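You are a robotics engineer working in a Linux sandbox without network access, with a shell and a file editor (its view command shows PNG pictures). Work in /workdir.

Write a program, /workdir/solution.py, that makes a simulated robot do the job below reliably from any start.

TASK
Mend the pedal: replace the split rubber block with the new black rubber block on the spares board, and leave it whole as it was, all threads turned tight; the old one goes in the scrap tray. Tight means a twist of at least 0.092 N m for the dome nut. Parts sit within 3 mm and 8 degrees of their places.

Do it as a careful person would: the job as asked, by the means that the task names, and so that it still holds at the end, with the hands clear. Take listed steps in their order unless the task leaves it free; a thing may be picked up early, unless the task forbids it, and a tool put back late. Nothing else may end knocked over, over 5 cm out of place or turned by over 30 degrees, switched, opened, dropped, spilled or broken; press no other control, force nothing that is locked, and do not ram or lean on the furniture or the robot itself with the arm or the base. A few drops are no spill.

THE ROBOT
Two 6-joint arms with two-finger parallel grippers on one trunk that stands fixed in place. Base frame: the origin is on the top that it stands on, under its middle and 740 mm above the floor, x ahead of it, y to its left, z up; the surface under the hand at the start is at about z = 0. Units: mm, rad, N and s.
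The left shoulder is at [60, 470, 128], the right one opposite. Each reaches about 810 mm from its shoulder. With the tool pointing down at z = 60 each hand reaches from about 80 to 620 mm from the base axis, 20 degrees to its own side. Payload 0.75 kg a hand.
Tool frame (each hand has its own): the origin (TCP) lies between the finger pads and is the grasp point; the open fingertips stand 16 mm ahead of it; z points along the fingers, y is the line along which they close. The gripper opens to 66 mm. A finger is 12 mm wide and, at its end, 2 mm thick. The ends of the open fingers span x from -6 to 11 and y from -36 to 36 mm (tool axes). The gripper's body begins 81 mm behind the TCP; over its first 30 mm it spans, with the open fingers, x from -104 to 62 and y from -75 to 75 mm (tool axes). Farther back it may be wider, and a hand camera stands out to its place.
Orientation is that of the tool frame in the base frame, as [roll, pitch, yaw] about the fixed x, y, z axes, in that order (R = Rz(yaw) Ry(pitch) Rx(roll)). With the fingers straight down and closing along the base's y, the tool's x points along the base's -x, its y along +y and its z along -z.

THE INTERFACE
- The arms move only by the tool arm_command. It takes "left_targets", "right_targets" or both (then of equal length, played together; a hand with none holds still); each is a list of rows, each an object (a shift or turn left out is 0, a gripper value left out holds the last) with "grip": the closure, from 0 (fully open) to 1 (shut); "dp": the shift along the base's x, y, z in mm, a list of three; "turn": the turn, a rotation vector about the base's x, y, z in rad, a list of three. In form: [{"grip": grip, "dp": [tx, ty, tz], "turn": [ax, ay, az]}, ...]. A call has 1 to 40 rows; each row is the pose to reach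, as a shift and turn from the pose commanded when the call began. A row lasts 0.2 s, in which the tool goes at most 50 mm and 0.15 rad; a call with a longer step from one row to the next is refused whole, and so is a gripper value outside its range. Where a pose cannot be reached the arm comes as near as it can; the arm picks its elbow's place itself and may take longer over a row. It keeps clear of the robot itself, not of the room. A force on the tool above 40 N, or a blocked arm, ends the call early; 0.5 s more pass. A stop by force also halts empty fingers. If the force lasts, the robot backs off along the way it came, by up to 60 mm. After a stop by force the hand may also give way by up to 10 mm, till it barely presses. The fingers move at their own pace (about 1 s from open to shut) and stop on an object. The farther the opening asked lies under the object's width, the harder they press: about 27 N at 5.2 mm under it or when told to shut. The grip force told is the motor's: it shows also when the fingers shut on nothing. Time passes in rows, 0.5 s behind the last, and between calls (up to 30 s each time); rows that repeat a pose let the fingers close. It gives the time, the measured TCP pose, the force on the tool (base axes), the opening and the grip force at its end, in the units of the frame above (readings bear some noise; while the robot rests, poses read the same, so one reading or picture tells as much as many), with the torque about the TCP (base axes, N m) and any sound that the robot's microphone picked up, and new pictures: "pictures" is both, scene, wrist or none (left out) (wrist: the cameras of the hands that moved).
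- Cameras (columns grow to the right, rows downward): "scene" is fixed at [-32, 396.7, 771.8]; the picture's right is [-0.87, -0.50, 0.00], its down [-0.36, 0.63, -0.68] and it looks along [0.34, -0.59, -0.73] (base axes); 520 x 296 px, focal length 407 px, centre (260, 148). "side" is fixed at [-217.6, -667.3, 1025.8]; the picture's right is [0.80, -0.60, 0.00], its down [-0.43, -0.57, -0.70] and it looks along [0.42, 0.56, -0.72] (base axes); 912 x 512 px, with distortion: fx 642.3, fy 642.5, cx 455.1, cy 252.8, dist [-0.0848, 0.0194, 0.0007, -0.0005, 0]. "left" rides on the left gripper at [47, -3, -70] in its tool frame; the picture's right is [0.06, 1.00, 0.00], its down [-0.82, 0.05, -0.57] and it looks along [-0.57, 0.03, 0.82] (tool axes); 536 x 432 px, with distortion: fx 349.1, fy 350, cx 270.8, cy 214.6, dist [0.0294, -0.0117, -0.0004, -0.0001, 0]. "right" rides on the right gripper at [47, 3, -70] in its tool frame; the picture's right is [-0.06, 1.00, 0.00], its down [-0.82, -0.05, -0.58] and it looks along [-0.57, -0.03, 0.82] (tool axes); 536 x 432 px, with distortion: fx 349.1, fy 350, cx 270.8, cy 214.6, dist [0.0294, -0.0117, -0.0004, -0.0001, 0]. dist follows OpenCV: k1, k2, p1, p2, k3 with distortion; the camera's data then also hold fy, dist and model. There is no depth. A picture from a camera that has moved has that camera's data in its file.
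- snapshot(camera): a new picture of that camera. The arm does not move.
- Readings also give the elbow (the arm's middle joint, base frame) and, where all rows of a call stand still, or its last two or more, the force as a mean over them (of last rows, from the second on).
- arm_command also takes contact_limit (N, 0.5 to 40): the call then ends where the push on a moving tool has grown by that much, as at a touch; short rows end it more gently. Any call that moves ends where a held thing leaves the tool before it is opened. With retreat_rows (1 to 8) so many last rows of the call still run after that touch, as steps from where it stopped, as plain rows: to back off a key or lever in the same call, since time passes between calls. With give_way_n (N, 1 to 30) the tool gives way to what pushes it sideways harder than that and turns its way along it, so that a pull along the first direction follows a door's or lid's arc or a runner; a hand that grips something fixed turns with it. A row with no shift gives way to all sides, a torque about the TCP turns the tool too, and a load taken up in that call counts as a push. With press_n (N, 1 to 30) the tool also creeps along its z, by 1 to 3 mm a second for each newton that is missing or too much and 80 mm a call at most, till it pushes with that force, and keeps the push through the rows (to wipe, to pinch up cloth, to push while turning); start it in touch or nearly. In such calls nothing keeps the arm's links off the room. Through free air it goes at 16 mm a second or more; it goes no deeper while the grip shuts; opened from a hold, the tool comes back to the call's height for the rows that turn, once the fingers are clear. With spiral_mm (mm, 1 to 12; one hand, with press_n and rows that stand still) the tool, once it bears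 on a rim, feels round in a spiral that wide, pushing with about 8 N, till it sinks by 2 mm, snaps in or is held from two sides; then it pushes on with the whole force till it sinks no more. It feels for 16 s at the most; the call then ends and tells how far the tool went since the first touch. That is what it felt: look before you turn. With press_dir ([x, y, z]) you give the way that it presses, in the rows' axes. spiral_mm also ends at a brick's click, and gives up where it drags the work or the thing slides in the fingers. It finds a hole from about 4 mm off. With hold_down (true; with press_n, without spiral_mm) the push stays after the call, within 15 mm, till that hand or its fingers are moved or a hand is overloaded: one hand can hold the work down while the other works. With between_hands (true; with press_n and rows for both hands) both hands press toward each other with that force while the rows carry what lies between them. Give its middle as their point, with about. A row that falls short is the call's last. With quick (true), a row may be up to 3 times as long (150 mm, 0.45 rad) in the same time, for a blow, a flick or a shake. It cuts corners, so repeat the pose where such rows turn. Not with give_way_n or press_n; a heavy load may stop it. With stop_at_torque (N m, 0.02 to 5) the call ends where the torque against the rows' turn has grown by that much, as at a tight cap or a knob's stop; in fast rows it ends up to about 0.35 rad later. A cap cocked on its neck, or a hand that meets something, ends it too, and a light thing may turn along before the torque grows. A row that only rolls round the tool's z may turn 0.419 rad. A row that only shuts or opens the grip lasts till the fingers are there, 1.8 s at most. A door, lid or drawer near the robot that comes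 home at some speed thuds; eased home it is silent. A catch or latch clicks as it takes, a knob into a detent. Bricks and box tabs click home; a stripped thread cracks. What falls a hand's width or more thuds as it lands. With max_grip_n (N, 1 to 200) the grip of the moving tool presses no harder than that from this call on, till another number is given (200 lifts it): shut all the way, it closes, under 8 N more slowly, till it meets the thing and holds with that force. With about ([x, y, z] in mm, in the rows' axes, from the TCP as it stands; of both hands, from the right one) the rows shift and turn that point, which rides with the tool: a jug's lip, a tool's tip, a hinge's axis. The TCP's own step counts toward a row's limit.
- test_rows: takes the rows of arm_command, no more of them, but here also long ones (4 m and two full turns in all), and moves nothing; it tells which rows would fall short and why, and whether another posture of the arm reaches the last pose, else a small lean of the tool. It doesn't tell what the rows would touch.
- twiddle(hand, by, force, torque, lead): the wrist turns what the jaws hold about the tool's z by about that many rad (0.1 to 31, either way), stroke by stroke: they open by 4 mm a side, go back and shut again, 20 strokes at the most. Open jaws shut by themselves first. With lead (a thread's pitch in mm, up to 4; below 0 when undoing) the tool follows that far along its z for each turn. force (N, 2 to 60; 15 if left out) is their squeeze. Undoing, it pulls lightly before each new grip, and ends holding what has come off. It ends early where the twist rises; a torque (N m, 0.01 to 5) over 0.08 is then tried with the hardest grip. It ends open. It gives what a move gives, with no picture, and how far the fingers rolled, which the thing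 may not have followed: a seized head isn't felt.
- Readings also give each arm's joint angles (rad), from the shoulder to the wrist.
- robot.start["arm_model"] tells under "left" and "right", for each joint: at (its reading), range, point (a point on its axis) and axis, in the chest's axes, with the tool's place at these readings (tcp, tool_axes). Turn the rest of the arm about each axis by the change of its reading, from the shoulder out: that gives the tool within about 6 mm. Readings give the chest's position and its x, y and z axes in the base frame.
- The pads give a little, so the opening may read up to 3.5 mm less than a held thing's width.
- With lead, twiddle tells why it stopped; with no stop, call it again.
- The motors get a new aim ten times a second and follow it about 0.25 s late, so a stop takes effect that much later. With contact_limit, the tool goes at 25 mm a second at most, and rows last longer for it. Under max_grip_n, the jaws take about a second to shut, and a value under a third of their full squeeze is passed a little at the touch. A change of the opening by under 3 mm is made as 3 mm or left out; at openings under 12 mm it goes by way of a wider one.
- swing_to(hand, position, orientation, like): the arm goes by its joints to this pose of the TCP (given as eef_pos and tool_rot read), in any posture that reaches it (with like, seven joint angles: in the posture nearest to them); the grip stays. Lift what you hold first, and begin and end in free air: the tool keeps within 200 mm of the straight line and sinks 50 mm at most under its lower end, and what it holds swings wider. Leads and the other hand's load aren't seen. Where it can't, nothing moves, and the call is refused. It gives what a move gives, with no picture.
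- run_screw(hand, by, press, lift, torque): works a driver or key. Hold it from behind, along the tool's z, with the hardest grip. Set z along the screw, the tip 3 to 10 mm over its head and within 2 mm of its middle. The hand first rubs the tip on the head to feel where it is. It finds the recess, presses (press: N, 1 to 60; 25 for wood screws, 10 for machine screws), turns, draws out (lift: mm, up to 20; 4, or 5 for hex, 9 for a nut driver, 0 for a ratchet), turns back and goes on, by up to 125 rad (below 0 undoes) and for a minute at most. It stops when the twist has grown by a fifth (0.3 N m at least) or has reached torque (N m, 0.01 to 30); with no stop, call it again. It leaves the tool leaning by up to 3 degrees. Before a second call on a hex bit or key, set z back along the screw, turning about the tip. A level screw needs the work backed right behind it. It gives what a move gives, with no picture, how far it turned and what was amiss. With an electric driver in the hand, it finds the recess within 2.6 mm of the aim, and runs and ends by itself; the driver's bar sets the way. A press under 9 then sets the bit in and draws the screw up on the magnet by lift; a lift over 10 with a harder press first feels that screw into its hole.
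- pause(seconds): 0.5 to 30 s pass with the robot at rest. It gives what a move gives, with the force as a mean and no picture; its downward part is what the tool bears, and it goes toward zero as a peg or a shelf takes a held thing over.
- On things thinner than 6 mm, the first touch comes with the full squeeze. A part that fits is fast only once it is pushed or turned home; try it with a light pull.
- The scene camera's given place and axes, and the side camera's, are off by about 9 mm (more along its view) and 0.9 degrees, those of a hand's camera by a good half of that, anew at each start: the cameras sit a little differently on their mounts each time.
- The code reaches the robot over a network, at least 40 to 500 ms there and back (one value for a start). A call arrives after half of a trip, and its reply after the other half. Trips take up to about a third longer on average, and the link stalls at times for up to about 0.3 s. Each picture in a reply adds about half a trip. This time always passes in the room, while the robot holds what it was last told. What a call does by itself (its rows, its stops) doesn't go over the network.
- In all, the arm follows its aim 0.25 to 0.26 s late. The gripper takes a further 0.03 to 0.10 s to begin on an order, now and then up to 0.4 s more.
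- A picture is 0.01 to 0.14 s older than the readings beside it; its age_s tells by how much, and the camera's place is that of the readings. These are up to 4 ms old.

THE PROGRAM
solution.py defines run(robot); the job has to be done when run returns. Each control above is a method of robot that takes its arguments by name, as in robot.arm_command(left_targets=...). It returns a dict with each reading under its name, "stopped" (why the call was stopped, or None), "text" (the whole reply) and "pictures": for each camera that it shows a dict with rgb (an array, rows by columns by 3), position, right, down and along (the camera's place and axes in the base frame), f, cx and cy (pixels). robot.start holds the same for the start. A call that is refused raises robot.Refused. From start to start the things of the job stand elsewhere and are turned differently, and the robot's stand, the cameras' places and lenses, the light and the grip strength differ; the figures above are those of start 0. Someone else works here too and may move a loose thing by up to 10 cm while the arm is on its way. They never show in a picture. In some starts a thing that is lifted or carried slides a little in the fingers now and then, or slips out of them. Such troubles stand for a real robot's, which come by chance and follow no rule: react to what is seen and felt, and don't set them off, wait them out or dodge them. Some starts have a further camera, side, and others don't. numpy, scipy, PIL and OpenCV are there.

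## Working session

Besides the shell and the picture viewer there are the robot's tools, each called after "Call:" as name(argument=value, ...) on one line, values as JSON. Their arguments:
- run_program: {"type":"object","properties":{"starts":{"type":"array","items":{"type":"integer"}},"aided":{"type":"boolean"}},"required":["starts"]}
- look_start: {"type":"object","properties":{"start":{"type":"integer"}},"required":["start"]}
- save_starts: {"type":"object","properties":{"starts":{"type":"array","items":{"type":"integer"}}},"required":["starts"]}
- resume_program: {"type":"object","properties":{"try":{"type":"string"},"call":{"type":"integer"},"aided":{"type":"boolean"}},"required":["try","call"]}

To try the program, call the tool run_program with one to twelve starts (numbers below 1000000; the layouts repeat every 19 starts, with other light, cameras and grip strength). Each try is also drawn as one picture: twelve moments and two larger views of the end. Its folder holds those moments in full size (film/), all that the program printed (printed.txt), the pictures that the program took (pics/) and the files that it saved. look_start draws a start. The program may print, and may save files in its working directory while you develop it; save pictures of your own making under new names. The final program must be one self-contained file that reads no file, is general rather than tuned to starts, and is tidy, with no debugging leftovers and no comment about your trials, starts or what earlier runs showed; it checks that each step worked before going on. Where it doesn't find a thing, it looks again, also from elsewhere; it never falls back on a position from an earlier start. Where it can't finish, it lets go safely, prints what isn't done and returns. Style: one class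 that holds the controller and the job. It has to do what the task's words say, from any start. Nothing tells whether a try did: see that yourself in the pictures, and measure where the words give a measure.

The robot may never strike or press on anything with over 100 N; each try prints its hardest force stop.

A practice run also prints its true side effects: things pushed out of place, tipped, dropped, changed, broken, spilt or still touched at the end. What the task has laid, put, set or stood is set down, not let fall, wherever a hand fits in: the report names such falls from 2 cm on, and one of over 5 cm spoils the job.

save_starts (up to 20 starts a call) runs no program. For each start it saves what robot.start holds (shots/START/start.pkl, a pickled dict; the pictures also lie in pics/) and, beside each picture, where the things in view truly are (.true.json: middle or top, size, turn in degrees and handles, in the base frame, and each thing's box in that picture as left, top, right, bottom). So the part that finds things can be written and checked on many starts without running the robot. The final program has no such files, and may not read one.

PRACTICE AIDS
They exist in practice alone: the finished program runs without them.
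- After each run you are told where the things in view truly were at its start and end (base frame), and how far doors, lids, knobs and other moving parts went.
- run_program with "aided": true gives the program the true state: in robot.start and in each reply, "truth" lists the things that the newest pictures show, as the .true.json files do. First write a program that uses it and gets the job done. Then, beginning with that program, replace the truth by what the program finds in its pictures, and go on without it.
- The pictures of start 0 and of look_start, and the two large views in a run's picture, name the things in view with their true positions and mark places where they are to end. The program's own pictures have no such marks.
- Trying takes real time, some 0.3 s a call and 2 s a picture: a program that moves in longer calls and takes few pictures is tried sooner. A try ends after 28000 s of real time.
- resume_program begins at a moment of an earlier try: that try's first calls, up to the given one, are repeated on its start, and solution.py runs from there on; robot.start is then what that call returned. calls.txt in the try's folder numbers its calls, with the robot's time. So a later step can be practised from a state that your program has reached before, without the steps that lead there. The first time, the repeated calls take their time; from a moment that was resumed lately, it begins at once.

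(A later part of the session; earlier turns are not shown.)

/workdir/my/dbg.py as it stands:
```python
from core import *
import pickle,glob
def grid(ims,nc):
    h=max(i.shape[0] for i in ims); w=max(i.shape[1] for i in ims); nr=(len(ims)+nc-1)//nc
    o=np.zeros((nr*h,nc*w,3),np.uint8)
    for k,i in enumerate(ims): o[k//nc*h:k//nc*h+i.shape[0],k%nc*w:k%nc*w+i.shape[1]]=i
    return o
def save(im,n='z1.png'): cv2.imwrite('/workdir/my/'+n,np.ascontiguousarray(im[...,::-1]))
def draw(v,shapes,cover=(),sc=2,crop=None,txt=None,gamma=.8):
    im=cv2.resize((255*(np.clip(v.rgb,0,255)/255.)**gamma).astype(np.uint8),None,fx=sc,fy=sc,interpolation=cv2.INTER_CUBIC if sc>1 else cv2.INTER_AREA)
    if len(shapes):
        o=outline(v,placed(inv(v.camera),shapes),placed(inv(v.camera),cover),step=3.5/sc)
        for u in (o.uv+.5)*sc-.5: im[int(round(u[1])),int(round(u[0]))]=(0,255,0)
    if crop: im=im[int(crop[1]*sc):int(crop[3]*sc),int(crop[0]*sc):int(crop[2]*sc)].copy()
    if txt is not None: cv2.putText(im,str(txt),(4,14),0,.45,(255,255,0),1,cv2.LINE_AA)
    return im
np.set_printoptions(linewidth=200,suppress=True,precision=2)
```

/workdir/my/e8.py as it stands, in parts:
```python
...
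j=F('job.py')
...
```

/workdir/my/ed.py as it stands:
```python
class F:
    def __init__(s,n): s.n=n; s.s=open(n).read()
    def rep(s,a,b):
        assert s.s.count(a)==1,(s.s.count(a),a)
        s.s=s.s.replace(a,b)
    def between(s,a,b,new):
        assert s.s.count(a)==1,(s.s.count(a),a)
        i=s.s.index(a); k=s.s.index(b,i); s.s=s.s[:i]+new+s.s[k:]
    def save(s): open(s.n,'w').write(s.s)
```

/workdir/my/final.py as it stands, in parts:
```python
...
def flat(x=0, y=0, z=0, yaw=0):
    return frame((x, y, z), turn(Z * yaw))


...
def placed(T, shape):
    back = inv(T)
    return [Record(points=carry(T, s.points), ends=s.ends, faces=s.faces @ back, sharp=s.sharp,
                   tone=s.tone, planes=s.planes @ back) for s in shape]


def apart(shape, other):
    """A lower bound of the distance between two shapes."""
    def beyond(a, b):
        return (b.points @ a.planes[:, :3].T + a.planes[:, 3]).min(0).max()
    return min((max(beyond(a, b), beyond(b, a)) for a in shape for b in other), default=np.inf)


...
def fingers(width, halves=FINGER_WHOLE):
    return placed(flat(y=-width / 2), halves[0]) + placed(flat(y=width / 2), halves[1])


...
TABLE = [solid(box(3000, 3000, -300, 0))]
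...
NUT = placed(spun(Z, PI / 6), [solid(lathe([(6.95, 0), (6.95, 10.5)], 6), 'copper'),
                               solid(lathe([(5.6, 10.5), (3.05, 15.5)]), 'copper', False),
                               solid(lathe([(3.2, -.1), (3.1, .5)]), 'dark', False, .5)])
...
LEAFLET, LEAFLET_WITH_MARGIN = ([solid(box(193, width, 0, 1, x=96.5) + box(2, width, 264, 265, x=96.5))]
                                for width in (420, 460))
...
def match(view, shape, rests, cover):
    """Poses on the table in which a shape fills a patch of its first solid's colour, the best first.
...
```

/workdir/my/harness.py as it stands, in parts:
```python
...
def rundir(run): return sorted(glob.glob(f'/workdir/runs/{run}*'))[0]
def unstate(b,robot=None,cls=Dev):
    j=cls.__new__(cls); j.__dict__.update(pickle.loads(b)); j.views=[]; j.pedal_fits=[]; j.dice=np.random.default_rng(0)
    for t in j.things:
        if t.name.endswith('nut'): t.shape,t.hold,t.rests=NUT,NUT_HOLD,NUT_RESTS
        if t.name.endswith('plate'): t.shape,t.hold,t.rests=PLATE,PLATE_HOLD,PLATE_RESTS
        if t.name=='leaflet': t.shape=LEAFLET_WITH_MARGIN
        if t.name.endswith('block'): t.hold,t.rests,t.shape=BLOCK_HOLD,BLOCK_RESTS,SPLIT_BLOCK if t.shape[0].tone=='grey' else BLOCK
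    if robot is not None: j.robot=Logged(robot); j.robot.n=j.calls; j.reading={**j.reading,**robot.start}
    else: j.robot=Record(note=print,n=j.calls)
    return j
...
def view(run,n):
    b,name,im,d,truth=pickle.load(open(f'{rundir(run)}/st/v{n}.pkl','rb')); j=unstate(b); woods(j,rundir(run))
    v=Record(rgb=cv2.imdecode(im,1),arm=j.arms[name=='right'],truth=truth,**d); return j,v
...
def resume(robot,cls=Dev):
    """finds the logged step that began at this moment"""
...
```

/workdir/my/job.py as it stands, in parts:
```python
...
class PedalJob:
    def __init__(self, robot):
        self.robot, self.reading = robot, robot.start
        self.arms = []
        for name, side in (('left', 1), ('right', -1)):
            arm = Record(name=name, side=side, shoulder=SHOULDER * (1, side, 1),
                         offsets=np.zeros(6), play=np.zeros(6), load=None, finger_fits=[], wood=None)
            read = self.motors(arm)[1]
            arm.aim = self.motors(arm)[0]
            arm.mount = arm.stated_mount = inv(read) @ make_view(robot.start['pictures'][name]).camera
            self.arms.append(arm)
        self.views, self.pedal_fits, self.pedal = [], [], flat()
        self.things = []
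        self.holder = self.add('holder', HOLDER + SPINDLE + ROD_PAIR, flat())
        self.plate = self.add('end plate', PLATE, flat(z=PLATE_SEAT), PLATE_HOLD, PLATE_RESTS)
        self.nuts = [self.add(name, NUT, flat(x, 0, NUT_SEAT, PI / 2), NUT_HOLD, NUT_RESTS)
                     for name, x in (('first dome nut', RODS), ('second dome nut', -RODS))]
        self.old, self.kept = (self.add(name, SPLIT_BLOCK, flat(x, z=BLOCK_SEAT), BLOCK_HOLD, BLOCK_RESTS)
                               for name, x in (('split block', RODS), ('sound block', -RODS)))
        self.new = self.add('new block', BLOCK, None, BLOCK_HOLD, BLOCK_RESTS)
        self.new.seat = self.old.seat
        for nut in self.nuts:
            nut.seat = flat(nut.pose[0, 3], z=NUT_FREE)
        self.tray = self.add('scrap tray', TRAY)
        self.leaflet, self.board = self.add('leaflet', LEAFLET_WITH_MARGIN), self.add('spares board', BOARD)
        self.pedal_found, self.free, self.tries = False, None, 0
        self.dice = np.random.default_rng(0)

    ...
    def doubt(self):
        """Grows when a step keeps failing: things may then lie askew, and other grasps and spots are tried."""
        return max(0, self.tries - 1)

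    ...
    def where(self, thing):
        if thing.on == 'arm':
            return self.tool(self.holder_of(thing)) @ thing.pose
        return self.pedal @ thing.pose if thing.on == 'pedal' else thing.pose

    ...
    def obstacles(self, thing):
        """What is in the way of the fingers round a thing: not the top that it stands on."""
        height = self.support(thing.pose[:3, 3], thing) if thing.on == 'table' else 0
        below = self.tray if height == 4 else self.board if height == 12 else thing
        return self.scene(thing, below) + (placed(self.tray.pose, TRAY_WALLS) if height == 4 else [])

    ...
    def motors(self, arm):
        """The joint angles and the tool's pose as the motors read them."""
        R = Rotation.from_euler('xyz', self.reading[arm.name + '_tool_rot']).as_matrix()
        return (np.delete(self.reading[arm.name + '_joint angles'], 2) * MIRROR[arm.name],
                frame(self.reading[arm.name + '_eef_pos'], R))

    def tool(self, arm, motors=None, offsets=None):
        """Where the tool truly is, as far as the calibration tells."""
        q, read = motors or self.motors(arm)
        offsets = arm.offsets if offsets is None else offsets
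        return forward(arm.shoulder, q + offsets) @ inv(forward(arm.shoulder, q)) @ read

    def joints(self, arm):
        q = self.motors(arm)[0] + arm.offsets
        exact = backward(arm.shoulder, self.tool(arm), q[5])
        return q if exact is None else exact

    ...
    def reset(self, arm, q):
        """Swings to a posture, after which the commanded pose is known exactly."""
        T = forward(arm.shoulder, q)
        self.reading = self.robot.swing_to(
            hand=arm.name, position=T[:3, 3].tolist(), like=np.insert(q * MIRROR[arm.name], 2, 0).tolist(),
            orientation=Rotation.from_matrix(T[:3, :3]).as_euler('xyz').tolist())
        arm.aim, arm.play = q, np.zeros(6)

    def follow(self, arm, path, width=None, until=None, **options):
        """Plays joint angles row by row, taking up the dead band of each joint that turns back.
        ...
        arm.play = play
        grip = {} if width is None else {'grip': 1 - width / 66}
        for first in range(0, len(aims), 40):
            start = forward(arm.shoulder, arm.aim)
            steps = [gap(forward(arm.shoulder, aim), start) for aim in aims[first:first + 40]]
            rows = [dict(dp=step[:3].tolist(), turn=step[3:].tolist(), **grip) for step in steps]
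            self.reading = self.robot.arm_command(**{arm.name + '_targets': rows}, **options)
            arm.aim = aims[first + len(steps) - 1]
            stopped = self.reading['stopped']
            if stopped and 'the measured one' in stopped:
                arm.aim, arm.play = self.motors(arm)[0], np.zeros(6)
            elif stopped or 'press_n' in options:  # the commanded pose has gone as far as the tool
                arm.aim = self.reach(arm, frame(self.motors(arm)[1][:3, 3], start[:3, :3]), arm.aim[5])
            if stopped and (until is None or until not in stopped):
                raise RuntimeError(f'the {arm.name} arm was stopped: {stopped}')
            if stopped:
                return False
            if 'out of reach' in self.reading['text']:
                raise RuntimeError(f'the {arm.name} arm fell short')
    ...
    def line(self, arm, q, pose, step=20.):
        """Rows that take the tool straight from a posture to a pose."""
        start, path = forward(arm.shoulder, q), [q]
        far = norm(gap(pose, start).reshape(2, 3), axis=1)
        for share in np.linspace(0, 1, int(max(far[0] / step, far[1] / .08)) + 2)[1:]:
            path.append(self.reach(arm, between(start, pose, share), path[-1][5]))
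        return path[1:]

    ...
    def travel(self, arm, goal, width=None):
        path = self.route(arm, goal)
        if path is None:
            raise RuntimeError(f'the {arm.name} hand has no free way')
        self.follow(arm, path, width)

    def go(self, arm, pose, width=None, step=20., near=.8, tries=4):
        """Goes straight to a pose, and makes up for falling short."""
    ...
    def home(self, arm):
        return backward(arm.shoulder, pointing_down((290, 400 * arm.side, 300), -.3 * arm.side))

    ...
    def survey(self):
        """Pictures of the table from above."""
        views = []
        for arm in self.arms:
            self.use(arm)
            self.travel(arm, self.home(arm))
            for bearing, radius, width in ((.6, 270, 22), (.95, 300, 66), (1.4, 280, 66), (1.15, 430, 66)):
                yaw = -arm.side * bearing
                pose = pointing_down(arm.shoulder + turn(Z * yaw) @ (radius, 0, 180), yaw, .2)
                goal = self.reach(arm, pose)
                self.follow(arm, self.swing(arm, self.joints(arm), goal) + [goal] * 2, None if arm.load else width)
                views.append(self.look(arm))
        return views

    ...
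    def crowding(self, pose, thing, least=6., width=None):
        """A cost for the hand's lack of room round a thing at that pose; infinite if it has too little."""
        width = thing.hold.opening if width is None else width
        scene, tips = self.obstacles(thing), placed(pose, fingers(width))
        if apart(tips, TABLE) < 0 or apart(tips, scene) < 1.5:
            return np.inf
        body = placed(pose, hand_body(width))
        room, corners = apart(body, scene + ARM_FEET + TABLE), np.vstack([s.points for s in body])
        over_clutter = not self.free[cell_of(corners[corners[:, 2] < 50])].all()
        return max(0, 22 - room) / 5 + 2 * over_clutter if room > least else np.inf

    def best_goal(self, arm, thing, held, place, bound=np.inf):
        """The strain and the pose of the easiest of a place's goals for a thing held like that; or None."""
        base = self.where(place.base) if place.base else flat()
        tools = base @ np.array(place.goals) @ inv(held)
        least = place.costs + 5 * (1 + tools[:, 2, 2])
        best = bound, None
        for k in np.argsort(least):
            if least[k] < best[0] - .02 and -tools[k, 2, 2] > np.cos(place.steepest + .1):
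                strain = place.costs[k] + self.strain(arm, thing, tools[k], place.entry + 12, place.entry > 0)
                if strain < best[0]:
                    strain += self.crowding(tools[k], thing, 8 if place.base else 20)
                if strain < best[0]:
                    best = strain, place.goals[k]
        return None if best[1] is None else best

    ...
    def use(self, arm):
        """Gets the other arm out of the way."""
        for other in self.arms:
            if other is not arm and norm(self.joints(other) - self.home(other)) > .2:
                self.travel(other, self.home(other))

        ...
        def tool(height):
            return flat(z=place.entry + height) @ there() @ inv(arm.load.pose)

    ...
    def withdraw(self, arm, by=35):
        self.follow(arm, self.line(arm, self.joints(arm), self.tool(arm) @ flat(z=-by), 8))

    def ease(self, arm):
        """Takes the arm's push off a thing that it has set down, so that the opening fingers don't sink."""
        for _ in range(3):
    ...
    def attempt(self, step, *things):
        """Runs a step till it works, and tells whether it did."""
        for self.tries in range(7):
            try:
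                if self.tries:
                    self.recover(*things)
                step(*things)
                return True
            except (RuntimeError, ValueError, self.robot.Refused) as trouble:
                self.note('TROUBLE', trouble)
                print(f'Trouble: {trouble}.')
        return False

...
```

```bash
cd /workdir/my; cp job.py old/job_061.py; cat > /tmp/e.py <<'E'
from ed import F
f=F('job.py')
f.rep("""        scene, tips = self.obstacles(thing), placed(pose, fingers(width))
        if apart(tips, TABLE) < 0 or apart(tips, scene) < 1.5:
            return np.inf
""","""        scene, tips = self.obstacles(thing), placed(pose, fingers(width))
        too_deep = max(0, -apart(tips, TABLE))  # a thing that is held that deep is let go so far over the table
        if too_deep > 8 * (thing.on == 'arm') or apart(tips, scene) < 1.5:
            return np.inf
""")
f.rep("return max(0, 22 - room) / 5 + 2 * over_clutter if room > least else np.inf","return max(0, 22 - room) / 5 + 2 * over_clutter + 3 * too_deep if room > least else np.inf")
f.rep("8 if place.base else 20)","8 if place.base else 20 - 2 * self.doubt)")
f.rep("""        for self.tries in range(7):
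            try:
""","""        for self.tries in range(7):
            self.leaflet.shape = LEAFLET if self.doubt else LEAFLET_WITH_MARGIN
            try:
""")
f.rep('''        """Grows when a step keeps failing: things may then lie askew, and other grasps and spots are tried."""
''','''        """Grows when a step keeps failing: margins then shrink, and other views, grasps and spots are tried."""
''')
f.rep("""        views = []
        for arm in self.arms:
            self.use(arm)
            self.travel(arm, self.home(arm))
""","""        views, aside = [], .1 * min(self.doubt, 2) * (-1) ** self.doubt
        for arm in self.arms:
            self.use(arm)
            self.travel(arm, self.home(arm))
""")
f.rep("yaw = -arm.side * bearing\n","yaw = -arm.side * (bearing + aside)\n")
f.rep("""                         offsets=np.zeros(6), play=np.zeros(6), load=None, finger_fits=[], wood=None)""",
"""                         offsets=np.zeros(6), play=np.zeros(6), adrift=False, load=None, finger_fits=[], wood=None)""")
f.rep("        arm.aim, arm.play = q, np.zeros(6)\n","        arm.aim, arm.play, arm.adrift = q, np.zeros(6), False\n")
f.rep("""            stopped = self.reading['stopped']
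""","""            stopped = self.reading['stopped']
            arm.adrift |= bool(stopped) or 'press_n' in options
""")
f.rep("""        self.follow(arm, self.line(arm, self.joints(arm), self.tool(arm) @ flat(z=-by), 8))
""","""        self.follow(arm, self.line(arm, self.joints(arm), self.tool(arm) @ flat(z=-by), 8))
        if arm.adrift:  # after a stop, the commanded pose is only roughly known
            self.reset(arm, self.motors(arm)[0])
""")
f.save()
E
PYTHONPATH=. python /tmp/e.py; python - <<'E'
s=open('/workdir/my/harness.py').read()
s=s.replace("    for t in j.things:\n        if t.name.endswith('nut')","    for a in j.arms: a.adrift=getattr(a,'adrift',False)\n    for t in j.things:\n        if t.name.endswith('nut')",1)
open('/workdir/my/harness.py','w').write(s)
E
cat > /workdir/solution.py <<'E'
import sys; sys.path.insert(0,'/workdir/my')
from harness import *
def run(robot):
    go(resume(robot))
E
grep STEP ../runs/061_start5019/log.txt ../runs/061_start5016/log.txt ../runs/061_start5015/log.txt
```

```text
../runs/061_start5019/log.txt:STEP 0 get_ready [] after call 0 t 0.0
../runs/061_start5019/log.txt:STEP 1 find ['scrap tray'] after call 56 t 143.5
../runs/061_start5019/log.txt:STEP 2 find ['new block'] after call 58 t 151.9
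../runs/061_start5019/log.txt:STEP 3 take_off ['first dome nut'] after call 61 t 168.0
../runs/061_start5019/log.txt:STEP 4 take_off ['second dome nut'] after call 132 t 297.7
../runs/061_start5019/log.txt:STEP 5 take_off ['end plate'] after call 191 t 416.4
../runs/061_start5019/log.txt:STEP 6 scrap ['split block'] after call 215 t 450.5
../runs/061_start5019/log.txt:STEP 7 put_on ['new block'] after call 242 t 493.5
../runs/061_start5019/log.txt:STEP 8 put_on ['end plate'] after call 287 t 545.0
../runs/061_start5019/log.txt:STEP 9 fasten ['second dome nut'] after call 313 t 586.2
../runs/061_start5019/log.txt:STEP 10 clear_off [] after call 521 t 1022.5
../runs/061_start5016/log.txt:STEP 0 get_ready [] after call 0 t 0.0
../runs/061_start5016/log.txt:STEP 1 find ['scrap tray'] after call 56 t 162.0
../runs/061_start5016/log.txt:STEP 2 find ['new block'] after call 58 t 170.2
../runs/061_start5016/log.txt:STEP 3 take_off ['first dome nut'] after call 61 t 185.9
../runs/061_start5016/log.txt:STEP 4 take_off ['second dome nut'] after call 130 t 331.0
../runs/061_start5016/log.txt:STEP 5 take_off ['end plate'] after call 191 t 467.6
../runs/061_start5016/log.txt:STEP 6 clear_off [] after call 244 t 549.7
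../runs/061_start5015/log.txt:STEP 0 get_ready [] after call 0 t 0.0
../runs/061_start5015/log.txt:STEP 1 find ['scrap tray'] after call 56 t 157.6
../runs/061_start5015/log.txt:STEP 2 find ['new block'] after call 58 t 166.6
../runs/061_start5015/log.txt:STEP 3 take_off ['first dome nut'] after call 61 t 182.8
../runs/061_start5015/log.txt:STEP 4 take_off ['second dome nut'] after call 129 t 322.2
../runs/061_start5015/log.txt:STEP 5 take_off ['end plate'] after call 187 t 459.9
../runs/061_start5015/log.txt:STEP 6 scrap ['split block'] after call 210 t 497.2
../runs/061_start5015/log.txt:STEP 7 put_on ['new block'] after call 237 t 546.1
../runs/061_start5015/log.txt:STEP 8 put_on ['end plate'] after call 275 t 629.8
../runs/061_start5015/log.txt:STEP 9 fasten ['second dome nut'] after call 296 t 669.1
../runs/061_start5015/log.txt:STEP 10 fasten ['first dome nut'] after call 412 t 877.7
../runs/061_start5015/log.txt:STEP 11 clear_off [] after call 646 t 1251.8
```

Call:
resume_program(try="061_start5019", call=313)

```text
start 5019: the program ran to its end; ended at 1066 s after 278 calls; force stops 0; side effects: none; picture: runs/062_start5019/film.png
truly, at the start (base frame, mm): pedal holder middle [337.0, 12.0, 67.0], turned -89.0 degrees; black rubber block middle [336.0, 46.0, 88.0], turned -89.0 degrees; black rubber block middle [207.0, 70.0, 33.0], turned -92.0 degrees; pedal end plate middle [337.0, 12.0, 126.0], turned -89.0 degrees; dome nut middle [336.0, 46.0, 132.0], turned -89.0 degrees; dome nut middle [337.0, -22.0, 132.0], turned -89.0 degrees; split rubber block middle [337.0, -22.0, 88.0], turned -89.0 degrees; scrap tray top [250.0, -177.0, 4.0], turned -121.0 degrees; scrap tray middle [250.0, -177.0, 15.0], turned -121.0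 degrees; spares board middle [248.0, 198.0, 16.0], turned -83.0 degrees; pedal leaflet middle [541.0, 5.0, 133.0], turned -91.0 degrees; folded blue shorts middle [361.0, -460.0, 24.0], turned -89.0 degrees; folded blue shorts middle [367.0, -454.0, 8.0], turned -91.0 degrees
truly, at the end (base frame, mm): pedal holder middle [337.0, 12.0, 67.0], turned -89.0 degrees; black rubber block middle [336.0, 46.0, 88.0], turned -90.0 degrees; black rubber block middle [336.0, -23.0, 88.0], turned -90.0 degrees; pedal end plate middle [337.0, 12.0, 126.0], turned -90.0 degrees; dome nut middle [336.0, 46.0, 132.0], turned 30.0 degrees; dome nut middle [337.0, -22.0, 132.0], turned -159.0 degrees; split rubber block middle [247.0, -176.0, 37.0], turned -166.0 degrees; scrap tray top [250.0, -177.0, 4.0], turned -121.0 degrees; folded orange t-shirt middle [359.0, 457.0, 31.0], turned -89.0 degrees; folded blue shorts middle [361.0, -460.0, 24.0], turned -89.0 degrees; folded blue shorts middle [367.0, -454.0, 8.0], turned -91.0 degrees; folded orange t-shirt middle [368.0, 462.0, 10.0], turned -91.0 degrees; spares board middle [248.0, 198.0, 16.0], turned -83.0 degrees; scrap tray middle [250.0, -177.0, 15.0], turned -121.0 degrees; orange t-shirt middle [634.0, -355.0, 35.0], its own corners (two of the hem, then the upper outer ends) [[553.0, -350.0, 2.0], [629.0, -332.0, 1.0], [650.0, -453.0, 1.0], [573.0, -282.0, 3.0]], the middle of its top edge [726.0, -407.0, 2.0], 17% lying open; blue shorts middle [622.0, 417.0, 34.0], its own corners (two of the hem, then the upper outer ends) [[573.0, 425.0, 1.0], [580.0, 306.0, 1.0], [687.0, 295.0, 4.0], [713.0, 443.0, 3.0]], the middle of its top edge [642.0, 338.0, 1.0], 18% lying open
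Trouble: the second dome nut is not where it was.
Trouble: the second dome nut is not to be seen.
The second dome nut is tight at about 0.20 N m.
The first dome nut is tight at about 0.20 N m.
The pedal is mended.
```

```bash
cd /workdir; awk '/^STEP 10/,/^STEP 11/' runs/061_start5015/log.txt | grep -v "^    go\|^    fit\|^#.*arm . r[0-9]*  t" | cut -c1-200 | head -120
```

```text
STEP 10 fasten ['first dome nut'] after call 412 t 877.7
    grasp first dome nut left [ 0. -0.  0.] [ 0.   0.  19.2]
#416 snapshot {'camera': 'left'}
#419 snapshot {'camera': 'left'}
#424 snapshot {'camera': 'left'}
    relay
#430 snapshot {'camera': 'left'}
    load 0.52 65 [-0.21 -0.02 -2.01 -0.01 -0.58 -0.03]
    hover [-0.24 -0.7  20.57 -0.3   0.53  0.05]
#435 snapshot {'camera': 'left'}
    load 0.45 69 [ 0.53 -0.01 -0.93  0.01 -0.12 -0.04]
    hover [ 1.22 -0.81  0.72  0.03 -0.22 -0.06]
    lower [ 0.06  0.07  6.   -0.53 -0.21 -0.49] [-0.2, 3.0, 16.9]
#441 snapshot {'camera': 'left'}
    grasp first dome nut right [ 0. -0.  0.] [ 0.   0.  19.2]
#446 snapshot {'camera': 'right'}
#449 snapshot {'camera': 'right'}
#454 snapshot {'camera': 'right'}
#460 snapshot {'camera': 'right'}
    load 0.43 61 [-0.8  -0.16  0.75  0.01 -0.34 -0.01]
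    pedal 0.53 435 [-0.63 -1.6  -0.14  0.47  0.21  0.13]
    hover [ 1.56  2.58 16.4   3.75 -3.01 -0.25]
#466 snapshot {'camera': 'right'}
    other 0.4 0.4
    load 0.4 62 [ 0.02 -0.05  0.09  0.   -0.31  0.02]
    pedal 0.6 362 [ 0.76  0.46 -0.6   0.14 -0.12 -0.07]
    hover [-1.24 -1.2  -2.27  1.57 -1.29  0.15]
#471 snapshot {'camera': 'right'}
    load 0.45 62 [ 0.2   0.02 -0.26 -0.01  0.06  0.01]
    pedal 0.58 389 [-0.22 -0.1   1.37  0.03  0.02  0.05]
    hover [-1.07  1.92  1.04  2.74 -1.49  0.39]
#476 snapshot {'camera': 'right'}
    load 0.45 62 [-0.1   0.04  0.12 -0.01 -0.05  0.03]
    pedal 0.57 392 [ 0.13 -0.13 -0.95 -0.08  0.01  0.04]
    hover [ 0.01  0.38  2.33  2.55 -1.58  0.03]
    lower [ 0.93  0.78  4.81  1.83 -1.32 -0.03] [2.5, 4.0, 2.2]
#478 arm r r2 {'press_n': 4, 'spiral_mm': 3, 'press_dir': [0, 0, -1]} t 998.6 p [350.1, 2.2, 142.1] F [0.1, -0.8, 1.4] Tz -0.01 w 11.0 g 30.9 q6 0.508 !! the right tool went since the first touch: [-1
    felt [-9.33  7.18 -3.92  2.31 -1.85  0.03]
#484 snapshot {'camera': 'right'}
    load 0.48 59 [-0.26 -0.16 -0.37  0.01  0.69  0.01]
    pedal 0.55 430 [-0.69  0.54  0.33 -0.23 -0.15 -0.19]
    hover [ 1.84  0.08 19.36  4.34 -2.17  0.12]
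#489 snapshot {'camera': 'right'}
    load 0.45 60 [-0.01  0.07  0.03 -0.01  0.42  0.  ]
    pedal 0.58 382 [ 0.26 -0.08 -0.25 -0.05  0.1  -0.07]
    hover [ 0.76 -1.56  0.83  1.27 -0.67  0.39]
#494 snapshot {'camera': 'right'}
    load 0.44 60 [-0.08  0.01  0.14 -0.01  0.17 -0.01]
    pedal 0.58 389 [ 0.16 -0.2   0.1   0.03  0.02  0.02]
    hover [ 0.47 -1.64  2.34  1.15 -1.11 -0.08]
#499 snapshot {'camera': 'right'}
    load 0.44 60 [ 0.01  0.01 -0.   -0.02  0.1  -0.02]
    pedal 0.55 418 [-0.26  0.15  0.36 -0.01  0.    0.09]
    hover [-0.97 -0.8   0.76  1.16 -0.35 -0.1 ]
    lower [ 1.65  0.82  1.82  0.83 -0.59  0.21] [-1.5, -3.3, -0.5]
#503 snapshot {'camera': 'right'}
    pedal 0.54 423 [ 0.09  0.03 -0.7  -0.01 -0.06 -0.1 ]
#509 snapshot {'camera': 'right'}
    pedal 0.51 567 [ 0.29  0.54  0.89 -0.11 -0.15  0.05]
#514 snapshot {'camera': 'right'}
    pedal 0.42 571 [ 0.05 -0.25  0.3   0.34 -0.42 -0.38]
#525 arm r r15 {'stop_at_torque': 0.11} t 1061.3 p [361.5, -2.2, 149.7] F [-2.9, -6.3, -2.4] Tz 0.03 w 11.1 g 31.7 q6 2.897 
    do up 129.3147605174969 False 0.03 11.1
#531 arm r r15 {'stop_at_torque': 0.11} t 1073.5 p [361.5, -2.6, 148.5] F [-3.4, -5.2, -3.0] Tz 0.02 w 11.2 g 31.3 q6 2.902 
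    do up 128.4800968229368 False 0.02 11.2
#543 arm r r15 {'stop_at_torque': 0.11} t 1092.9 p [360.9, -3.6, 145.2] F [0.2, -4.4, -6.6] Tz 0.03 w 11.4 g 31.0 q6 2.906 
    do up 127.64664962262965 False 0.03 11.4
#550 arm r r15 {'stop_at_torque': 0.11} t 1106.2 p [360.6, -5.6, 147.2] F [-5.6, -8.5, -4.7] Tz 0.03 w 11.2 g 31.0 q6 2.897 
    do up 126.81478827370064 False 0.03 11.2
#558 arm r r15 {'stop_at_torque': 0.11} t 1121.7 p [361.1, -3.4, 148.1] F [-4.0, -7.0, -1.7] Tz 0.02 w 11.2 g 31.4 q6 2.897 
    do up 125.9809244440825 False 0.02 11.2
#565 arm r r28 {'stop_at_torque': 0.11} t 1135.8 p [361.2, -3.5, 141.4] F [-1.2, -1.1, -0.1] Tz -0.16 w 11.0 g 30.9 q6 -0.065 !! stopped in row 14 (right hand): the torque grew by the amount asked; th
    do up 125.61912957707492 True -0.16 11.0
    twist [0.04, 0.02, 0.04] 11.0
#581 arm r r26 {'stop_at_torque': 0.11} t 1161.8 p [361.0, -4.2, 146.8] F [-5.5, -10.2, -1.9] Tz 0.01 w 11.2 g 30.7 q6 2.904 
    do up 124.81423203702056 False 0.01 11.2
#596 arm r r28 {'stop_at_torque': 0.11} t 1183.3 p [361.5, -2.1, 141.3] F [-0.3, -1.1, 0.0] Tz -0.08 w 11.3 g 30.9 q6 -0.71 !! stopped in row 10 (right hand): the torque grew by the amount asked; the 
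    do up 124.55520274576135 True -0.08 11.3
    twist [0.04, 0.03, 0.03] 11.2
#610 arm r r29 {'stop_at_torque': 0.11} t 1204.6 p [360.8, -3.3, 144.3] F [2.3, 2.4, 9.3] Tz -0.06 w 11.2 g 31.0 q6 0.091 !! stopped in row 17 (right hand): the torque grew by the amount asked; the co
    do up 124.09490539716656 True -0.06 11.2
    twist [0.16, 0.24, 0.26] 11.2
    twist [0.05, 0.14, 0.22] 11.2
    twist [0.29, 0.29, 0.08] 11.1
    twist [0.07, 0.16, 0.22] 11.2
STEP 11 clear_off [] after call 646 t 1251.8
```

Call:
resume_program(try="061_start5016", call=191)

```text
start 5016: the program ran to its end; ended at 1388 s after 467 calls; force stops 0; side effects: none; picture: runs/063_start5016/film.png
truly, at the start (base frame, mm): pedal holder middle [328.0, 15.0, 67.0], turned -75.0 degrees; black rubber block middle [319.0, 48.0, 88.0], turned -75.0 degrees; black rubber block middle [365.0, 123.0, 33.0], turned -129.0 degrees; pedal end plate middle [328.0, 15.0, 126.0], turned -75.0 degrees; dome nut middle [319.0, 48.0, 132.0], turned -75.0 degrees; dome nut middle [337.0, -18.0, 132.0], turned -75.0 degrees; split rubber block middle [337.0, -18.0, 88.0], turned -75.0 degrees; scrap tray top [281.0, -191.0, 4.0], turned -92.0 degrees; scrap tray middle [281.0, -191.0, 15.0], turned -92.0 degrees; spares board middle [252.0, 207.0, 16.0], turned -88.0 degrees; pedal leaflet middle [537.0, -6.0, 133.0], turned -87.0 degrees; folded blue shorts middle [361.0, -460.0, 24.0], turned -89.0 degrees; folded blue shorts middle [367.0, -454.0, 8.0], turned -91.0 degrees; folded orange t-shirt middle [359.0, 457.0, 31.0], turned -89.0 degrees; folded orange t-shirt middle [368.0, 462.0, 10.0], turned -91.0 degrees
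truly, at the end (base frame, mm): pedal holder middle [328.0, 15.0, 67.0], turned -75.0 degrees; black rubber block middle [319.0, 48.0, 88.0], turned -75.0 degrees; black rubber block middle [338.0, -18.0, 88.0], turned -75.0 degrees; pedal end plate middle [328.0, 16.0, 126.0], turned -75.0 degrees; dome nut middle [319.0, 48.0, 132.0], turned 54.0 degrees; dome nut middle [332.0, 0.0, 130.0], turned 16.0 degrees; split rubber block middle [282.0, -191.0, 37.0], turned 44.0 degrees; scrap tray top [281.0, -191.0, 4.0], turned -92.0 degrees; folded orange t-shirt middle [359.0, 457.0, 31.0], turned -89.0 degrees; folded blue shorts middle [361.0, -460.0, 24.0], turned -89.0 degrees; folded blue shorts middle [367.0, -454.0, 8.0], turned -91.0 degrees; spares board middle [252.0, 207.0, 16.0], turned -88.0 degrees; scrap tray middle [281.0, -191.0, 15.0], turned -92.0 degrees; blue shorts middle [622.0, 417.0, 34.0], its own corners (two of the hem, then the upper outer ends) [[573.0, 425.0, 1.0], [580.0, 306.0, 1.0], [687.0, 295.0, 4.0], [713.0, 443.0, 3.0]], the middle of its top edge [642.0, 338.0, 1.0], 18% lying open; orange t-shirt middle [634.0, -355.0, 35.0], its own corners (two of the hem, then the upper outer ends) [[553.0, -350.0, 2.0], [629.0, -332.0, 1.0], [650.0, -453.0, 1.0], [573.0, -282.0, 3.0]], the middle of its top edge [726.0, -407.0, 2.0], 17% lying open
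The second dome nut is tight at about 0.18 N m.
Trouble: the fingers missed the first dome nut.
Trouble: the first dome nut is not to be seen.
Trouble: the first dome nut is not to be seen.
Trouble: the first dome nut is not to be seen.
Trouble: the first dome nut is not to be seen.
Trouble: the first dome nut is not to be seen.
Trouble: the first dome nut is not to be seen.
Not done: fasten the first nut.
```

```bash
cd /workdir; awk '/^STEP 10/,/TROUBLE the first dome nut is not to be seen/' runs/063_start5016/log.txt | cut -c1-330 | grep -v "^    fit first dome nut 0.[012]" | head -110
```

```text
STEP 10 fasten ['first dome nut'] after call 396 t 826.9
    grasp first dome nut right [ 0. -0.  0.] [ 0.   0.  19.2]
#397 arm l r25  t 833.0 p [290.0, 396.5, 295.4] F [1.2, -0.7, 1.3] Tz -0.01 w 21.6 g 0.0 q6 -0.056 
#398 arm r r34  t 841.1 p [164.1, -1.9, 61.6] F [0.7, 1.2, 1.3] Tz -0.01 w 21.8 g 0.0 q6 0.302 
#399 arm r r1  t 842.2 p [159.9, -2.1, 61.5] F [1.1, 4.1, -0.9] Tz -0.01 w 21.8 g 0.1 q6 0.307 
    go [ 1.5   0.9   5.22  0.57 -0.2  -0.01] lag [  4. -45.   3.   4.  -5.   4.]
#400 arm r r1  t 843.2 p [160.1, -1.9, 66.1] F [0.3, -0.6, -2.8] Tz 0.0 w 21.8 g 0.1 q6 0.307 
    go [ 1.3   0.73  0.6   0.11 -0.2  -0.01] lag [ -1. -45. -10.   0.  -2.  -0.]
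#401 snapshot {'camera': 'right'}
    fit first dome nut 0.58 74 0.9 [-0.04 -0.19 -0.13  0.02 -0.05 -0.6 ] 1.0
#402 arm r r2  t 845.1 p [162.3, -0.4, 47.3] F [0.3, 1.1, 0.8] Tz 0.0 w 21.8 g 0.0 q6 0.316 
    go [-1.01 -1.05 -5.76 -0.54  0.27 -0.11] lag [-3. -1.  3. -1. -7.  5.]
#403 arm r r1  t 846.2 p [161.3, -1.2, 40.6] F [-0.5, -0.8, 1.0] Tz 0.01 w 21.8 g 0.1 q6 0.319 
    go [-0.06 -0.28  0.95  0.02 -0.12  0.18] lag [ 0. -5.  2.  3. -7.  3.]
#404 snapshot {'camera': 'right'}
    fit first dome nut 0.52 88 0.91 [ 0.52  0.74  0.    0.02 -0.   -0.11] 1.0
#405 arm r r4  t 848.5 p [162.7, -1.0, 17.4] F [0.8, 0.4, 1.2] Tz 0.02 w 21.8 g 0.1 q6 0.319 
    go [-0.95  0.16 -0.84 -0.14  0.27  0.  ] lag [-0. -2.  3.  1. -7.  2.]
#406 arm r r1  t 849.6 p [161.7, -2.0, 14.6] F [-0.9, -4.4, -0.4] Tz 0.01 w 21.8 g 0.0 q6 0.319 
    go [ 0.04  1.15  1.98  0.25 -0.09  0.06] lag [ 1. -6. -7.  8. -1. -3.]
#407 arm r r1  t 850.7 p [161.6, -1.3, 15.7] F [0.0, -1.6, -0.8] Tz -0.03 w 21.8 g 0.0 q6 0.316 
    go [ 0.14  0.46  0.87  0.32 -0.19 -0.06] lag [  2. -26. -12.   4.  -3.  -0.]
#408 arm r r1  t 851.7 p [161.5, 0.3, 16.0] F [0.4, 4.3, -0.4] Tz -0.04 w 21.8 g 0.1 q6 0.321 
    go [ 0.25 -1.14  0.55 -0.05  0.08 -0.  ] lag [  2. -43.   3.   3.  -7.   2.]
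#409 snapshot {'camera': 'right'}
    fit first dome nut 0.44 111 0.75 [-0.3  -0.59 -0.18 -0.05 -0.07 -0.33] 1.0
#410 arm r r1  t 853.5 p [161.0, 0.6, 15.9] F [1.4, 1.8, -0.2] Tz -0.01 w 11.3 g 21.2 q6 0.321 
#411 arm r r5  t 855.3 p [160.5, 0.4, 37.9] F [-0.4, -0.9, -1.3] Tz -0.04 w 11.3 g 21.3 q6 0.319 
#412 arm r r20  t 860.5 p [341.1, -17.3, 179.1] F [3.6, 5.7, 2.9] Tz 0.0 w 11.3 g 21.0 q6 0.215 
#413 arm r r1  t 861.6 p [341.8, -18.0, 168.0] F [-2.5, -3.1, -1.3] Tz 0.0 w 11.3 g 20.7 q6 0.216 
    go [-0.61 -0.19  4.27  0.4  -0.15  0.04] lag [ -2. -19.  16.  -1.  -9.   2.]
#414 arm r r1  t 862.7 p [341.4, -19.4, 167.9] F [0.5, 1.8, -1.0] Tz 0.0 w 11.3 g 21.2 q6 0.216 
    go [-0.21  1.21  4.4   0.8  -0.23  0.14] lag [ -1. -59.  16.   4. -14.   1.]
#415 arm r r1  t 863.8 p [340.5, -18.8, 170.5] F [-0.5, -0.2, -1.7] Tz 0.01 w 11.3 g 20.7 q6 0.216 
    go [ 0.7   0.63  1.77  0.48 -0.31  0.03] lag [ -1. -63.  11.   7. -21.  -4.]
#416 arm r r1  t 864.8 p [341.1, -16.3, 174.9] F [4.3, 7.1, 2.2] Tz -0.05 w 11.3 g 22.0 q6 0.213 
    go [ 0.11 -1.86 -2.72 -0.78  0.2  -0.24] lag [ -2. -59.  20.   3. -15.  -4.]
#417 snapshot {'camera': 'right'}
    load 0.46 71 [-0.53 -0.02  0.58 -0.03 -0.17  0.01]
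    pedal 0.61 423 [-0.55  0.89  0.28 -0.28 -0.36 -0.56]
    hover [ 1.27  1.28 18.64  1.19  0.06  0.79]
#418 arm r r3  t 866.9 p [341.2, -18.9, 157.8] F [5.0, 8.0, 1.8] Tz 0.0 w 11.3 g 20.8 q6 0.227 
    go [-1.38  1.24 -1.45 -0.19  0.05  0.05] lag [  5. -54.  15.  -3. -12.   6.]
#419 arm r r1  t 867.9 p [340.3, -17.4, 158.0] F [-2.3, -3.3, -2.5] Tz -0.01 w 11.3 g 21.2 q6 0.229 
    go [-0.47 -0.25 -1.66 -0.31  0.25 -0.01] lag [  4. -17.  -1.  -2.  -3.   6.]
#420 arm r r1  t 869.0 p [338.6, -18.4, 158.5] F [-4.4, -6.3, -2.6] Tz 0.02 w 11.3 g 20.8 q6 0.23 
    go [ 1.24  0.76 -2.11  0.22  0.05 -0.08] lag [  2. -15.   2.   2.  -8.   6.]
#421 arm r r1  t 870.0 p [338.7, -16.2, 158.1] F [-1.3, -1.7, 0.2] Tz -0.02 w 11.3 g 21.2 q6 0.234 
    go [ 1.14 -1.45 -1.76 -0.35  0.04  0.16] lag [ -4. -12.  10.   3. -14.   1.]
#422 snapshot {'camera': 'right'}
    load 0.44 72 [-0.21 -0.03  0.39  0.01 -0.12 -0.04]
    pedal 0.63 401 [ 0.21 -0.08  0.42  0.04  0.13 -0.04]
    hover [-1.23  1.66  0.99  0.39 -0.26 -0.08]
#423 arm r r1  t 871.6 p [341.7, -18.2, 156.9] F [0.9, 2.5, 1.7] Tz -0.02 w 11.3 g 21.5 q6 0.229 
    go [-1.81  0.34  0.2  -0.27  0.15  0.09] lag [ -1. -10.  -3.   2.   4.  -7.]
#424 arm r r1  t 872.7 p [339.0, -19.2, 155.7] F [-4.0, -5.7, -3.0] Tz 0.0 w 11.3 g 21.1 q6 0.225 
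    go [ 0.9   1.33  1.47  0.62 -0.41 -0.28] lag [  3. -14.   1.   2.  -7.   2.]
#425 arm r r1  t 873.8 p [340.2, -16.5, 155.6] F [1.7, 2.0, -0.4] Tz 0.01 w 11.3 g 21.7 q6 0.234 
    go [-0.29 -1.37  1.52 -0.1   0.14  0.14] lag [  1. -51.  17.   3. -13.   3.]
#426 arm r r1  t 874.9 p [338.7, -18.4, 154.2] F [0.4, 1.5, -0.8] Tz -0.02 w 11.3 g 21.2 q6 0.227 
    go [ 1.21  0.53  2.96  0.5  -0.29 -0.21] lag [ -2. -55.  13.   3.  -7.  -1.]
#427 snapshot {'camera': 'right'}
    load 0.45 71 [ 0.03  0.02 -0.06 -0.02 -0.22  0.01]
    pedal 0.68 344 [ 0.53 -0.67 -1.02  0.56  0.04  0.18]
    hover [-1.91  0.32 -1.56 -0.9   0.11  0.03]
#428 arm r r1  t 876.5 p [341.5, -17.7, 153.8] F [4.5, 7.8, 1.4] Tz -0.01 w 11.3 g 20.7 q6 0.223 
    go [-0.9  -1.02  1.89 -0.03  0.09  0.05] lag [ -5. -60.  15.   4. -12.  -2.]
#429 arm r r1  t 877.6 p [340.5, -18.9, 156.0] F [4.1, 6.8, 1.8] Tz 0.0 w 11.3 g 21.6 q6 0.222 
    go [ 0.11  0.18 -0.31 -0.23 -0.28  0.06] lag [ -4. -56.  11.  -2.  -1.  -2.]
#430 snapshot {'camera': 'right'}
    load 0.48 71 [-0.1  -0.01  0.18 -0.01  0.07 -0.03]
    pedal 0.63 398 [-0.77  0.63  0.3  -0.69 -0.03 -0.14]
    hover [ 0.83 -1.02 -0.56  0.88  0.37  0.11]
#431 arm r r6  t 880.3 p [340.0, -18.8, 149.3] F [1.2, 1.5, 1.8] Tz 0.01 w 11.3 g 21.3 q6 0.229 
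    lower [ 0.49 -0.74  4.68  0.44 -0.47  0.11] [1.2, 1.5, 1.8]
#432 arm r r1  t 881.8 p [340.2, -19.0, 149.1] F [-0.7, 0.0, 0.6] Tz 0.01 w 22.3 g 0.1 q6 0.232 
#433 arm r r5  t 883.7 p [339.2, -19.8, 184.8] F [-3.9, -7.7, -2.7] Tz 0.03 w 22.3 g 0.1 q6 0.232 
#434 snapshot {'camera': 'right'}
    pedal 0.62 408 [ 0.06  0.16  0.49  0.07 -0.14  0.05]
    fit first dome nut 0.59 80 0.42 [ 0.06 -0.31 -0.03  0.73  0.28  1.2 ] 1.0
#435 arm r r26  t 890.5 p [340.0, -17.0, 195.7] F [0.6, 1.4, 0.1] Tz -0.01 w 22.3 g 0.0 q6 -1.892 
#436 arm r r1  t 891.6 p [339.8, -18.3, 195.3] F [2.9, 4.2, 0.5] Tz 0.0 w 22.3 g 0.0 q6 -1.892 
    go [-0.57  0.03  2.24  0.23 -0.16 -0.1 ] lag [  4. -54.  10.  -2.  -8.   7.]
#437 arm r r1  t 892.7 p [339.3, -17.8, 197.3] F [4.0, 7.0, 2.4] Tz -0.03 w 22.3 g 0.1 q6 -1.89 
    go [-0.06 -0.47  0.22 -0.02  0.02  0.01] lag [  4. -55.  11.  -3.  -8.   7.]
#438 snapshot {'camera': 'right'}
    pedal 0.64 472 [ 0.41 -0.58 -0.    0.23 -0.18  0.15]
#439 arm r r2  t 894.7 p [338.7, -19.7, 172.9] F [3.6, 7.2, 2.2] Tz -0.05 w 22.3 g 0.1 q6 -1.892 
    go [ 0.99  0.7  -0.4  -0.11  0.24  0.  ] lag [ -0. -43.  -9.   0.   4.  -3.]
#440 snapshot {'camera': 'right'}
    pedal 0.62 467 [-0.27 -0.22 -0.43  0.04 -0.08 -0.07]
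#441 arm r r4  t 897.0 p [338.8, -18.7, 146.5] F [3.8, 7.6, 1.6] Tz -0.02 w 22.3 g 0.0 q6 -1.895 
    go [ 0.53 -0.67  0.56  0.11 -0.05 -0.28] lag [ -4. -45.  -6.   6.   3.   0.]
#442 arm r r1  t 898.0 p [340.3, -19.8, 146.5] F [2.4, 4.3, 0.2] Tz 0.0 w 22.3 g 0.0 q6 -1.887 
    go [-0.98  0.44  0.56 -0.03 -0.14  0.4 ] lag [ -3. -47.  -4.   5.   3.   2.]
#443 arm r r1  t 899.1 p [340.1, -20.0, 146.8] F [2.2, 3.6, -0.2] Tz 0.01 w 22.3 g 0.0 q6 -1.892 
    go [-0.78  0.65  0.27 -0.03 -0.14  0.23] lag [  4. -49.  -3.  -3.   0.  -4.]
#444 arm r r1  t 900.1 p [338.2, -18.8, 147.0] F [1.8, 3.1, -0.1] Tz -0.03 w 22.3 g 0.1 q6 -1.892 
    go [ 1.14 -0.57  0.07  0.15  0.12 -0.17] lag [  3. -47.  -7.   1.   1.  -5.]
#445 arm r r2  t 901.4 p [338.4, -18.9, 147.5] F [-1.2, -0.7, -0.6] Tz 0.0 w 22.3 g 0.1 q6 -1.892 
#446 arm r r1  t 902.6 p [338.2, -18.9, 147.9] F [-1.7, -3.1, 0.2] Tz -0.01 w 11.3 g 21.0 q6 -1.892 
#447 arm r r13 {'stop_at_torque': 0.11} t 906.1 p [338.2, -17.9, 151.8] F [0.1, -0.7, -1.8] Tz 0.0 w 11.3 g 21.1 q6 2.834 
    do up 129.44779283666048 False 0.0 11.3
#448 arm r r1  t 907.6 p [337.9, -17.7, 151.9] F [0.0, -0.9, 0.4] Tz -0.02 w 22.3 g 0.1 q6 2.841 
#449 arm r r15  t 911.5 p [338.5, -17.9, 151.2] F [2.9, 4.1, 1.4] Tz 0.01 w 22.3 g 0.1 q6 -2.391 
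#450 arm r r1  t 912.5 p [338.3, -18.1, 149.7] F [1.4, 2.8, 8.0] Tz 0.03 w 22.3 g 0.1 q6 -2.414 
    go [ 1.03 -1.25 -3.44 -0.57  0.   -0.76] lag [ -3. -21.   9.  -1.  -4.  -2.]
#451 arm r r1  t 913.5 p [338.5, -18.4, 149.7] F [-2.0, 2.0, 11.1] Tz 0.1 w 22.7 g 0.7 q6 -2.409 
    go [ 0.84 -0.95 -3.42 -0.46  0.02 -0.36] lag [ -6.  -4.  12. -11.  -1.  13.]
#452 arm r r1  t 914.6 p [338.5, -18.5, 149.7] F [-0.5, 5.6, 15.6] Tz 0.06 w 22.9 g 0.7 q6 -2.395 
```

```bash
cd /workdir; awk '/^#452 /,/TROUBLE the first dome nut is not to be seen/' runs/063_start5016/log.txt | cut -c1-200 | grep -v "^    fit first dome nut 0.[01]" | head -50; cd my; cat > a1.py <<'E'
from harness import *
import re
ns=[int(m[1]) for l in open(rundir('063')+'/log.txt') for m in [re.match(r'#(\d+) snapshot',l)] if m and int(m[1])>=430][:8]
ims=[]
for n in ns:
    j,v=view('063',n)
    ims.append(draw(v,placed(j.where(j.nuts[0]),NUT),sc=1.5,crop=(130,80,400,340),txt=n))
save(grid(ims,4))
E
python a1.py
```

```text
#452 arm r r1  t 914.6 p [338.5, -18.5, 149.7] F [-0.5, 5.6, 15.6] Tz 0.06 w 22.9 g 0.7 q6 -2.395 
    go [ 0.85 -0.86 -3.41 -0.43  0.31  0.21] lag [-9.  4. 10. -8.  0.  4.]
#453 arm r r1  t 915.6 p [338.8, -18.9, 150.0] F [-2.2, 2.2, 9.6] Tz -0.03 w 23.1 g 2.2 q6 -2.4 
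    go [ 0.56 -0.46 -3.7  -0.38  0.34 -0.07] lag [-11.  12.   6.  -7.   9.  -5.]
#454 arm r r1  t 916.6 p [338.9, -19.3, 150.0] F [-2.7, 0.3, 10.6] Tz -0.02 w 23.3 g 2.1 q6 -2.403 
    go [ 0.44 -0.05 -3.7  -0.06  0.25 -0.08] lag [-11.  15.   7.  -3.   5.  -3.]
#455 arm r r1  t 918.1 p [339.2, -19.7, 148.3] F [0.0, 3.8, 9.3] Tz 0.0 w 0.0 g 15.3 q6 -2.403 
    TROUBLE the fingers missed the first dome nut
#456 pause {'seconds': 0.5}
#457 arm l r1  t 920.8 p [287.8, 397.1, 295.3] F [0.2, -0.5, -0.4] Tz -0.02 w 27.7 g 0.1 q6 -0.054 
#458 swi l r0  t 921.9 p [287.7, 397.1, 295.3] F [-0.5, 0.0, 0.1] Tz 0.0 w 27.7 g 0.0 q6 -0.054 
#459 arm r r1  t 923.8 p [339.8, -20.2, 148.3] F [0.5, -1.0, 0.3] Tz -0.01 w 21.8 g 0.2 q6 -2.403 
#460 arm r r11  t 926.9 p [344.3, -20.1, 213.9] F [0.0, -0.7, -2.9] Tz 0.0 w 22.1 g 0.1 q6 -2.403 
#461 swi r r0  t 927.9 p [344.4, -19.9, 211.8] F [0.7, 0.8, 2.5] Tz -0.01 w 22.1 g 0.1 q6 -2.403 
#462 arm r r36  t 936.4 p [289.7, -401.0, 296.3] F [1.5, 0.9, 2.0] Tz -0.03 w 22.1 g 0.0 q6 -0.007 
#463 arm l r22  t 942.1 p [294.6, 83.5, 245.7] F [-3.1, 5.0, -2.9] Tz -0.01 w 65.7 g 0.1 q6 -0.073 
#464 snapshot {'camera': 'left'}
#465 arm l r22  t 948.7 p [290.2, 395.5, 298.4] F [0.1, -0.7, -0.4] Tz -0.03 w 65.7 g 0.1 q6 -0.045 
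#466 arm r r24  t 955.0 p [324.9, -59.3, 224.3] F [-2.2, -5.5, -4.0] Tz 0.0 w 65.9 g 0.1 q6 -0.052 
#467 snapshot {'camera': 'right'}
    pedal 0.56 497 [ 0.34  0.78 -0.33 -0.1  -0.38 -0.37]
#468 arm r r7  t 958.4 p [313.6, -75.4, 169.1] F [2.9, 3.6, 0.8] Tz -0.01 w 65.9 g 0.0 q6 -0.054 
#469 snapshot {'camera': 'right'}
#470 arm r r24  t 964.9 p [284.8, -402.8, 303.1] F [2.3, 0.1, 1.4] Tz 0.01 w 65.9 g 0.0 q6 -0.005 
#471 arm l r5  t 966.8 p [288.3, 397.9, 298.9] F [0.5, -0.9, 0.5] Tz -0.02 w 65.7 g 0.1 q6 -0.054 
#472 arm l r6  t 968.8 p [280.1, 320.4, 306.0] F [-2.3, 1.7, -3.1] Tz -0.01 w 22.3 g 0.0 q6 -0.056 
#473 snapshot {'camera': 'left'}
#474 arm l r8  t 971.9 p [231.2, 222.6, 303.7] F [-0.6, 0.3, -1.6] Tz 0.03 w 65.9 g 0.1 q6 -0.044 
#475 snapshot {'camera': 'left'}
#476 arm l r9  t 975.1 p [105.5, 192.5, 306.9] F [0.2, -1.5, 1.3] Tz -0.01 w 65.9 g 0.0 q6 -0.049 
#477 snapshot {'camera': 'left'}
#478 arm l r11  t 978.9 p [237.7, 63.4, 307.9] F [-2.5, 4.2, -3.4] Tz 0.02 w 65.9 g 0.1 q6 -0.037 
#479 snapshot {'camera': 'left'}
#480 arm l r23  t 985.0 p [289.2, 398.0, 295.5] F [1.4, -0.9, 1.6] Tz -0.02 w 65.9 g 0.1 q6 -0.061 
#481 arm r r5  t 986.9 p [287.1, -403.4, 299.3] F [-2.6, -1.1, -2.7] Tz 0.02 w 65.9 g 0.1 q6 -0.017 
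#482 arm r r6  t 989.0 p [283.1, -320.9, 305.8] F [-2.2, -0.5, -3.2] Tz 0.01 w 21.8 g 0.1 q6 -0.003 
#483 snapshot {'camera': 'right'}
#484 arm r r7  t 991.8 p [236.1, -226.6, 306.8] F [-1.8, -2.0, -3.4] Tz -0.03 w 65.7 g 0.0 q6 -0.01 
#485 snapshot {'camera': 'right'}
#486 arm r r9  t 995.1 p [110.0, -194.2, 307.9] F [0.7, 1.3, 2.4] Tz -0.01 w 65.7 g 0.0 q6 -0.002 
#487 snapshot {'camera': 'right'}
#488 arm r r11  t 998.8 p [240.2, -64.8, 305.7] F [-3.0, -5.3, -4.3] Tz 0.01 w 65.7 g 0.1 q6 -0.012 
#489 snapshot {'camera': 'right'}
    TROUBLE the first dome nut is not to be seen
```

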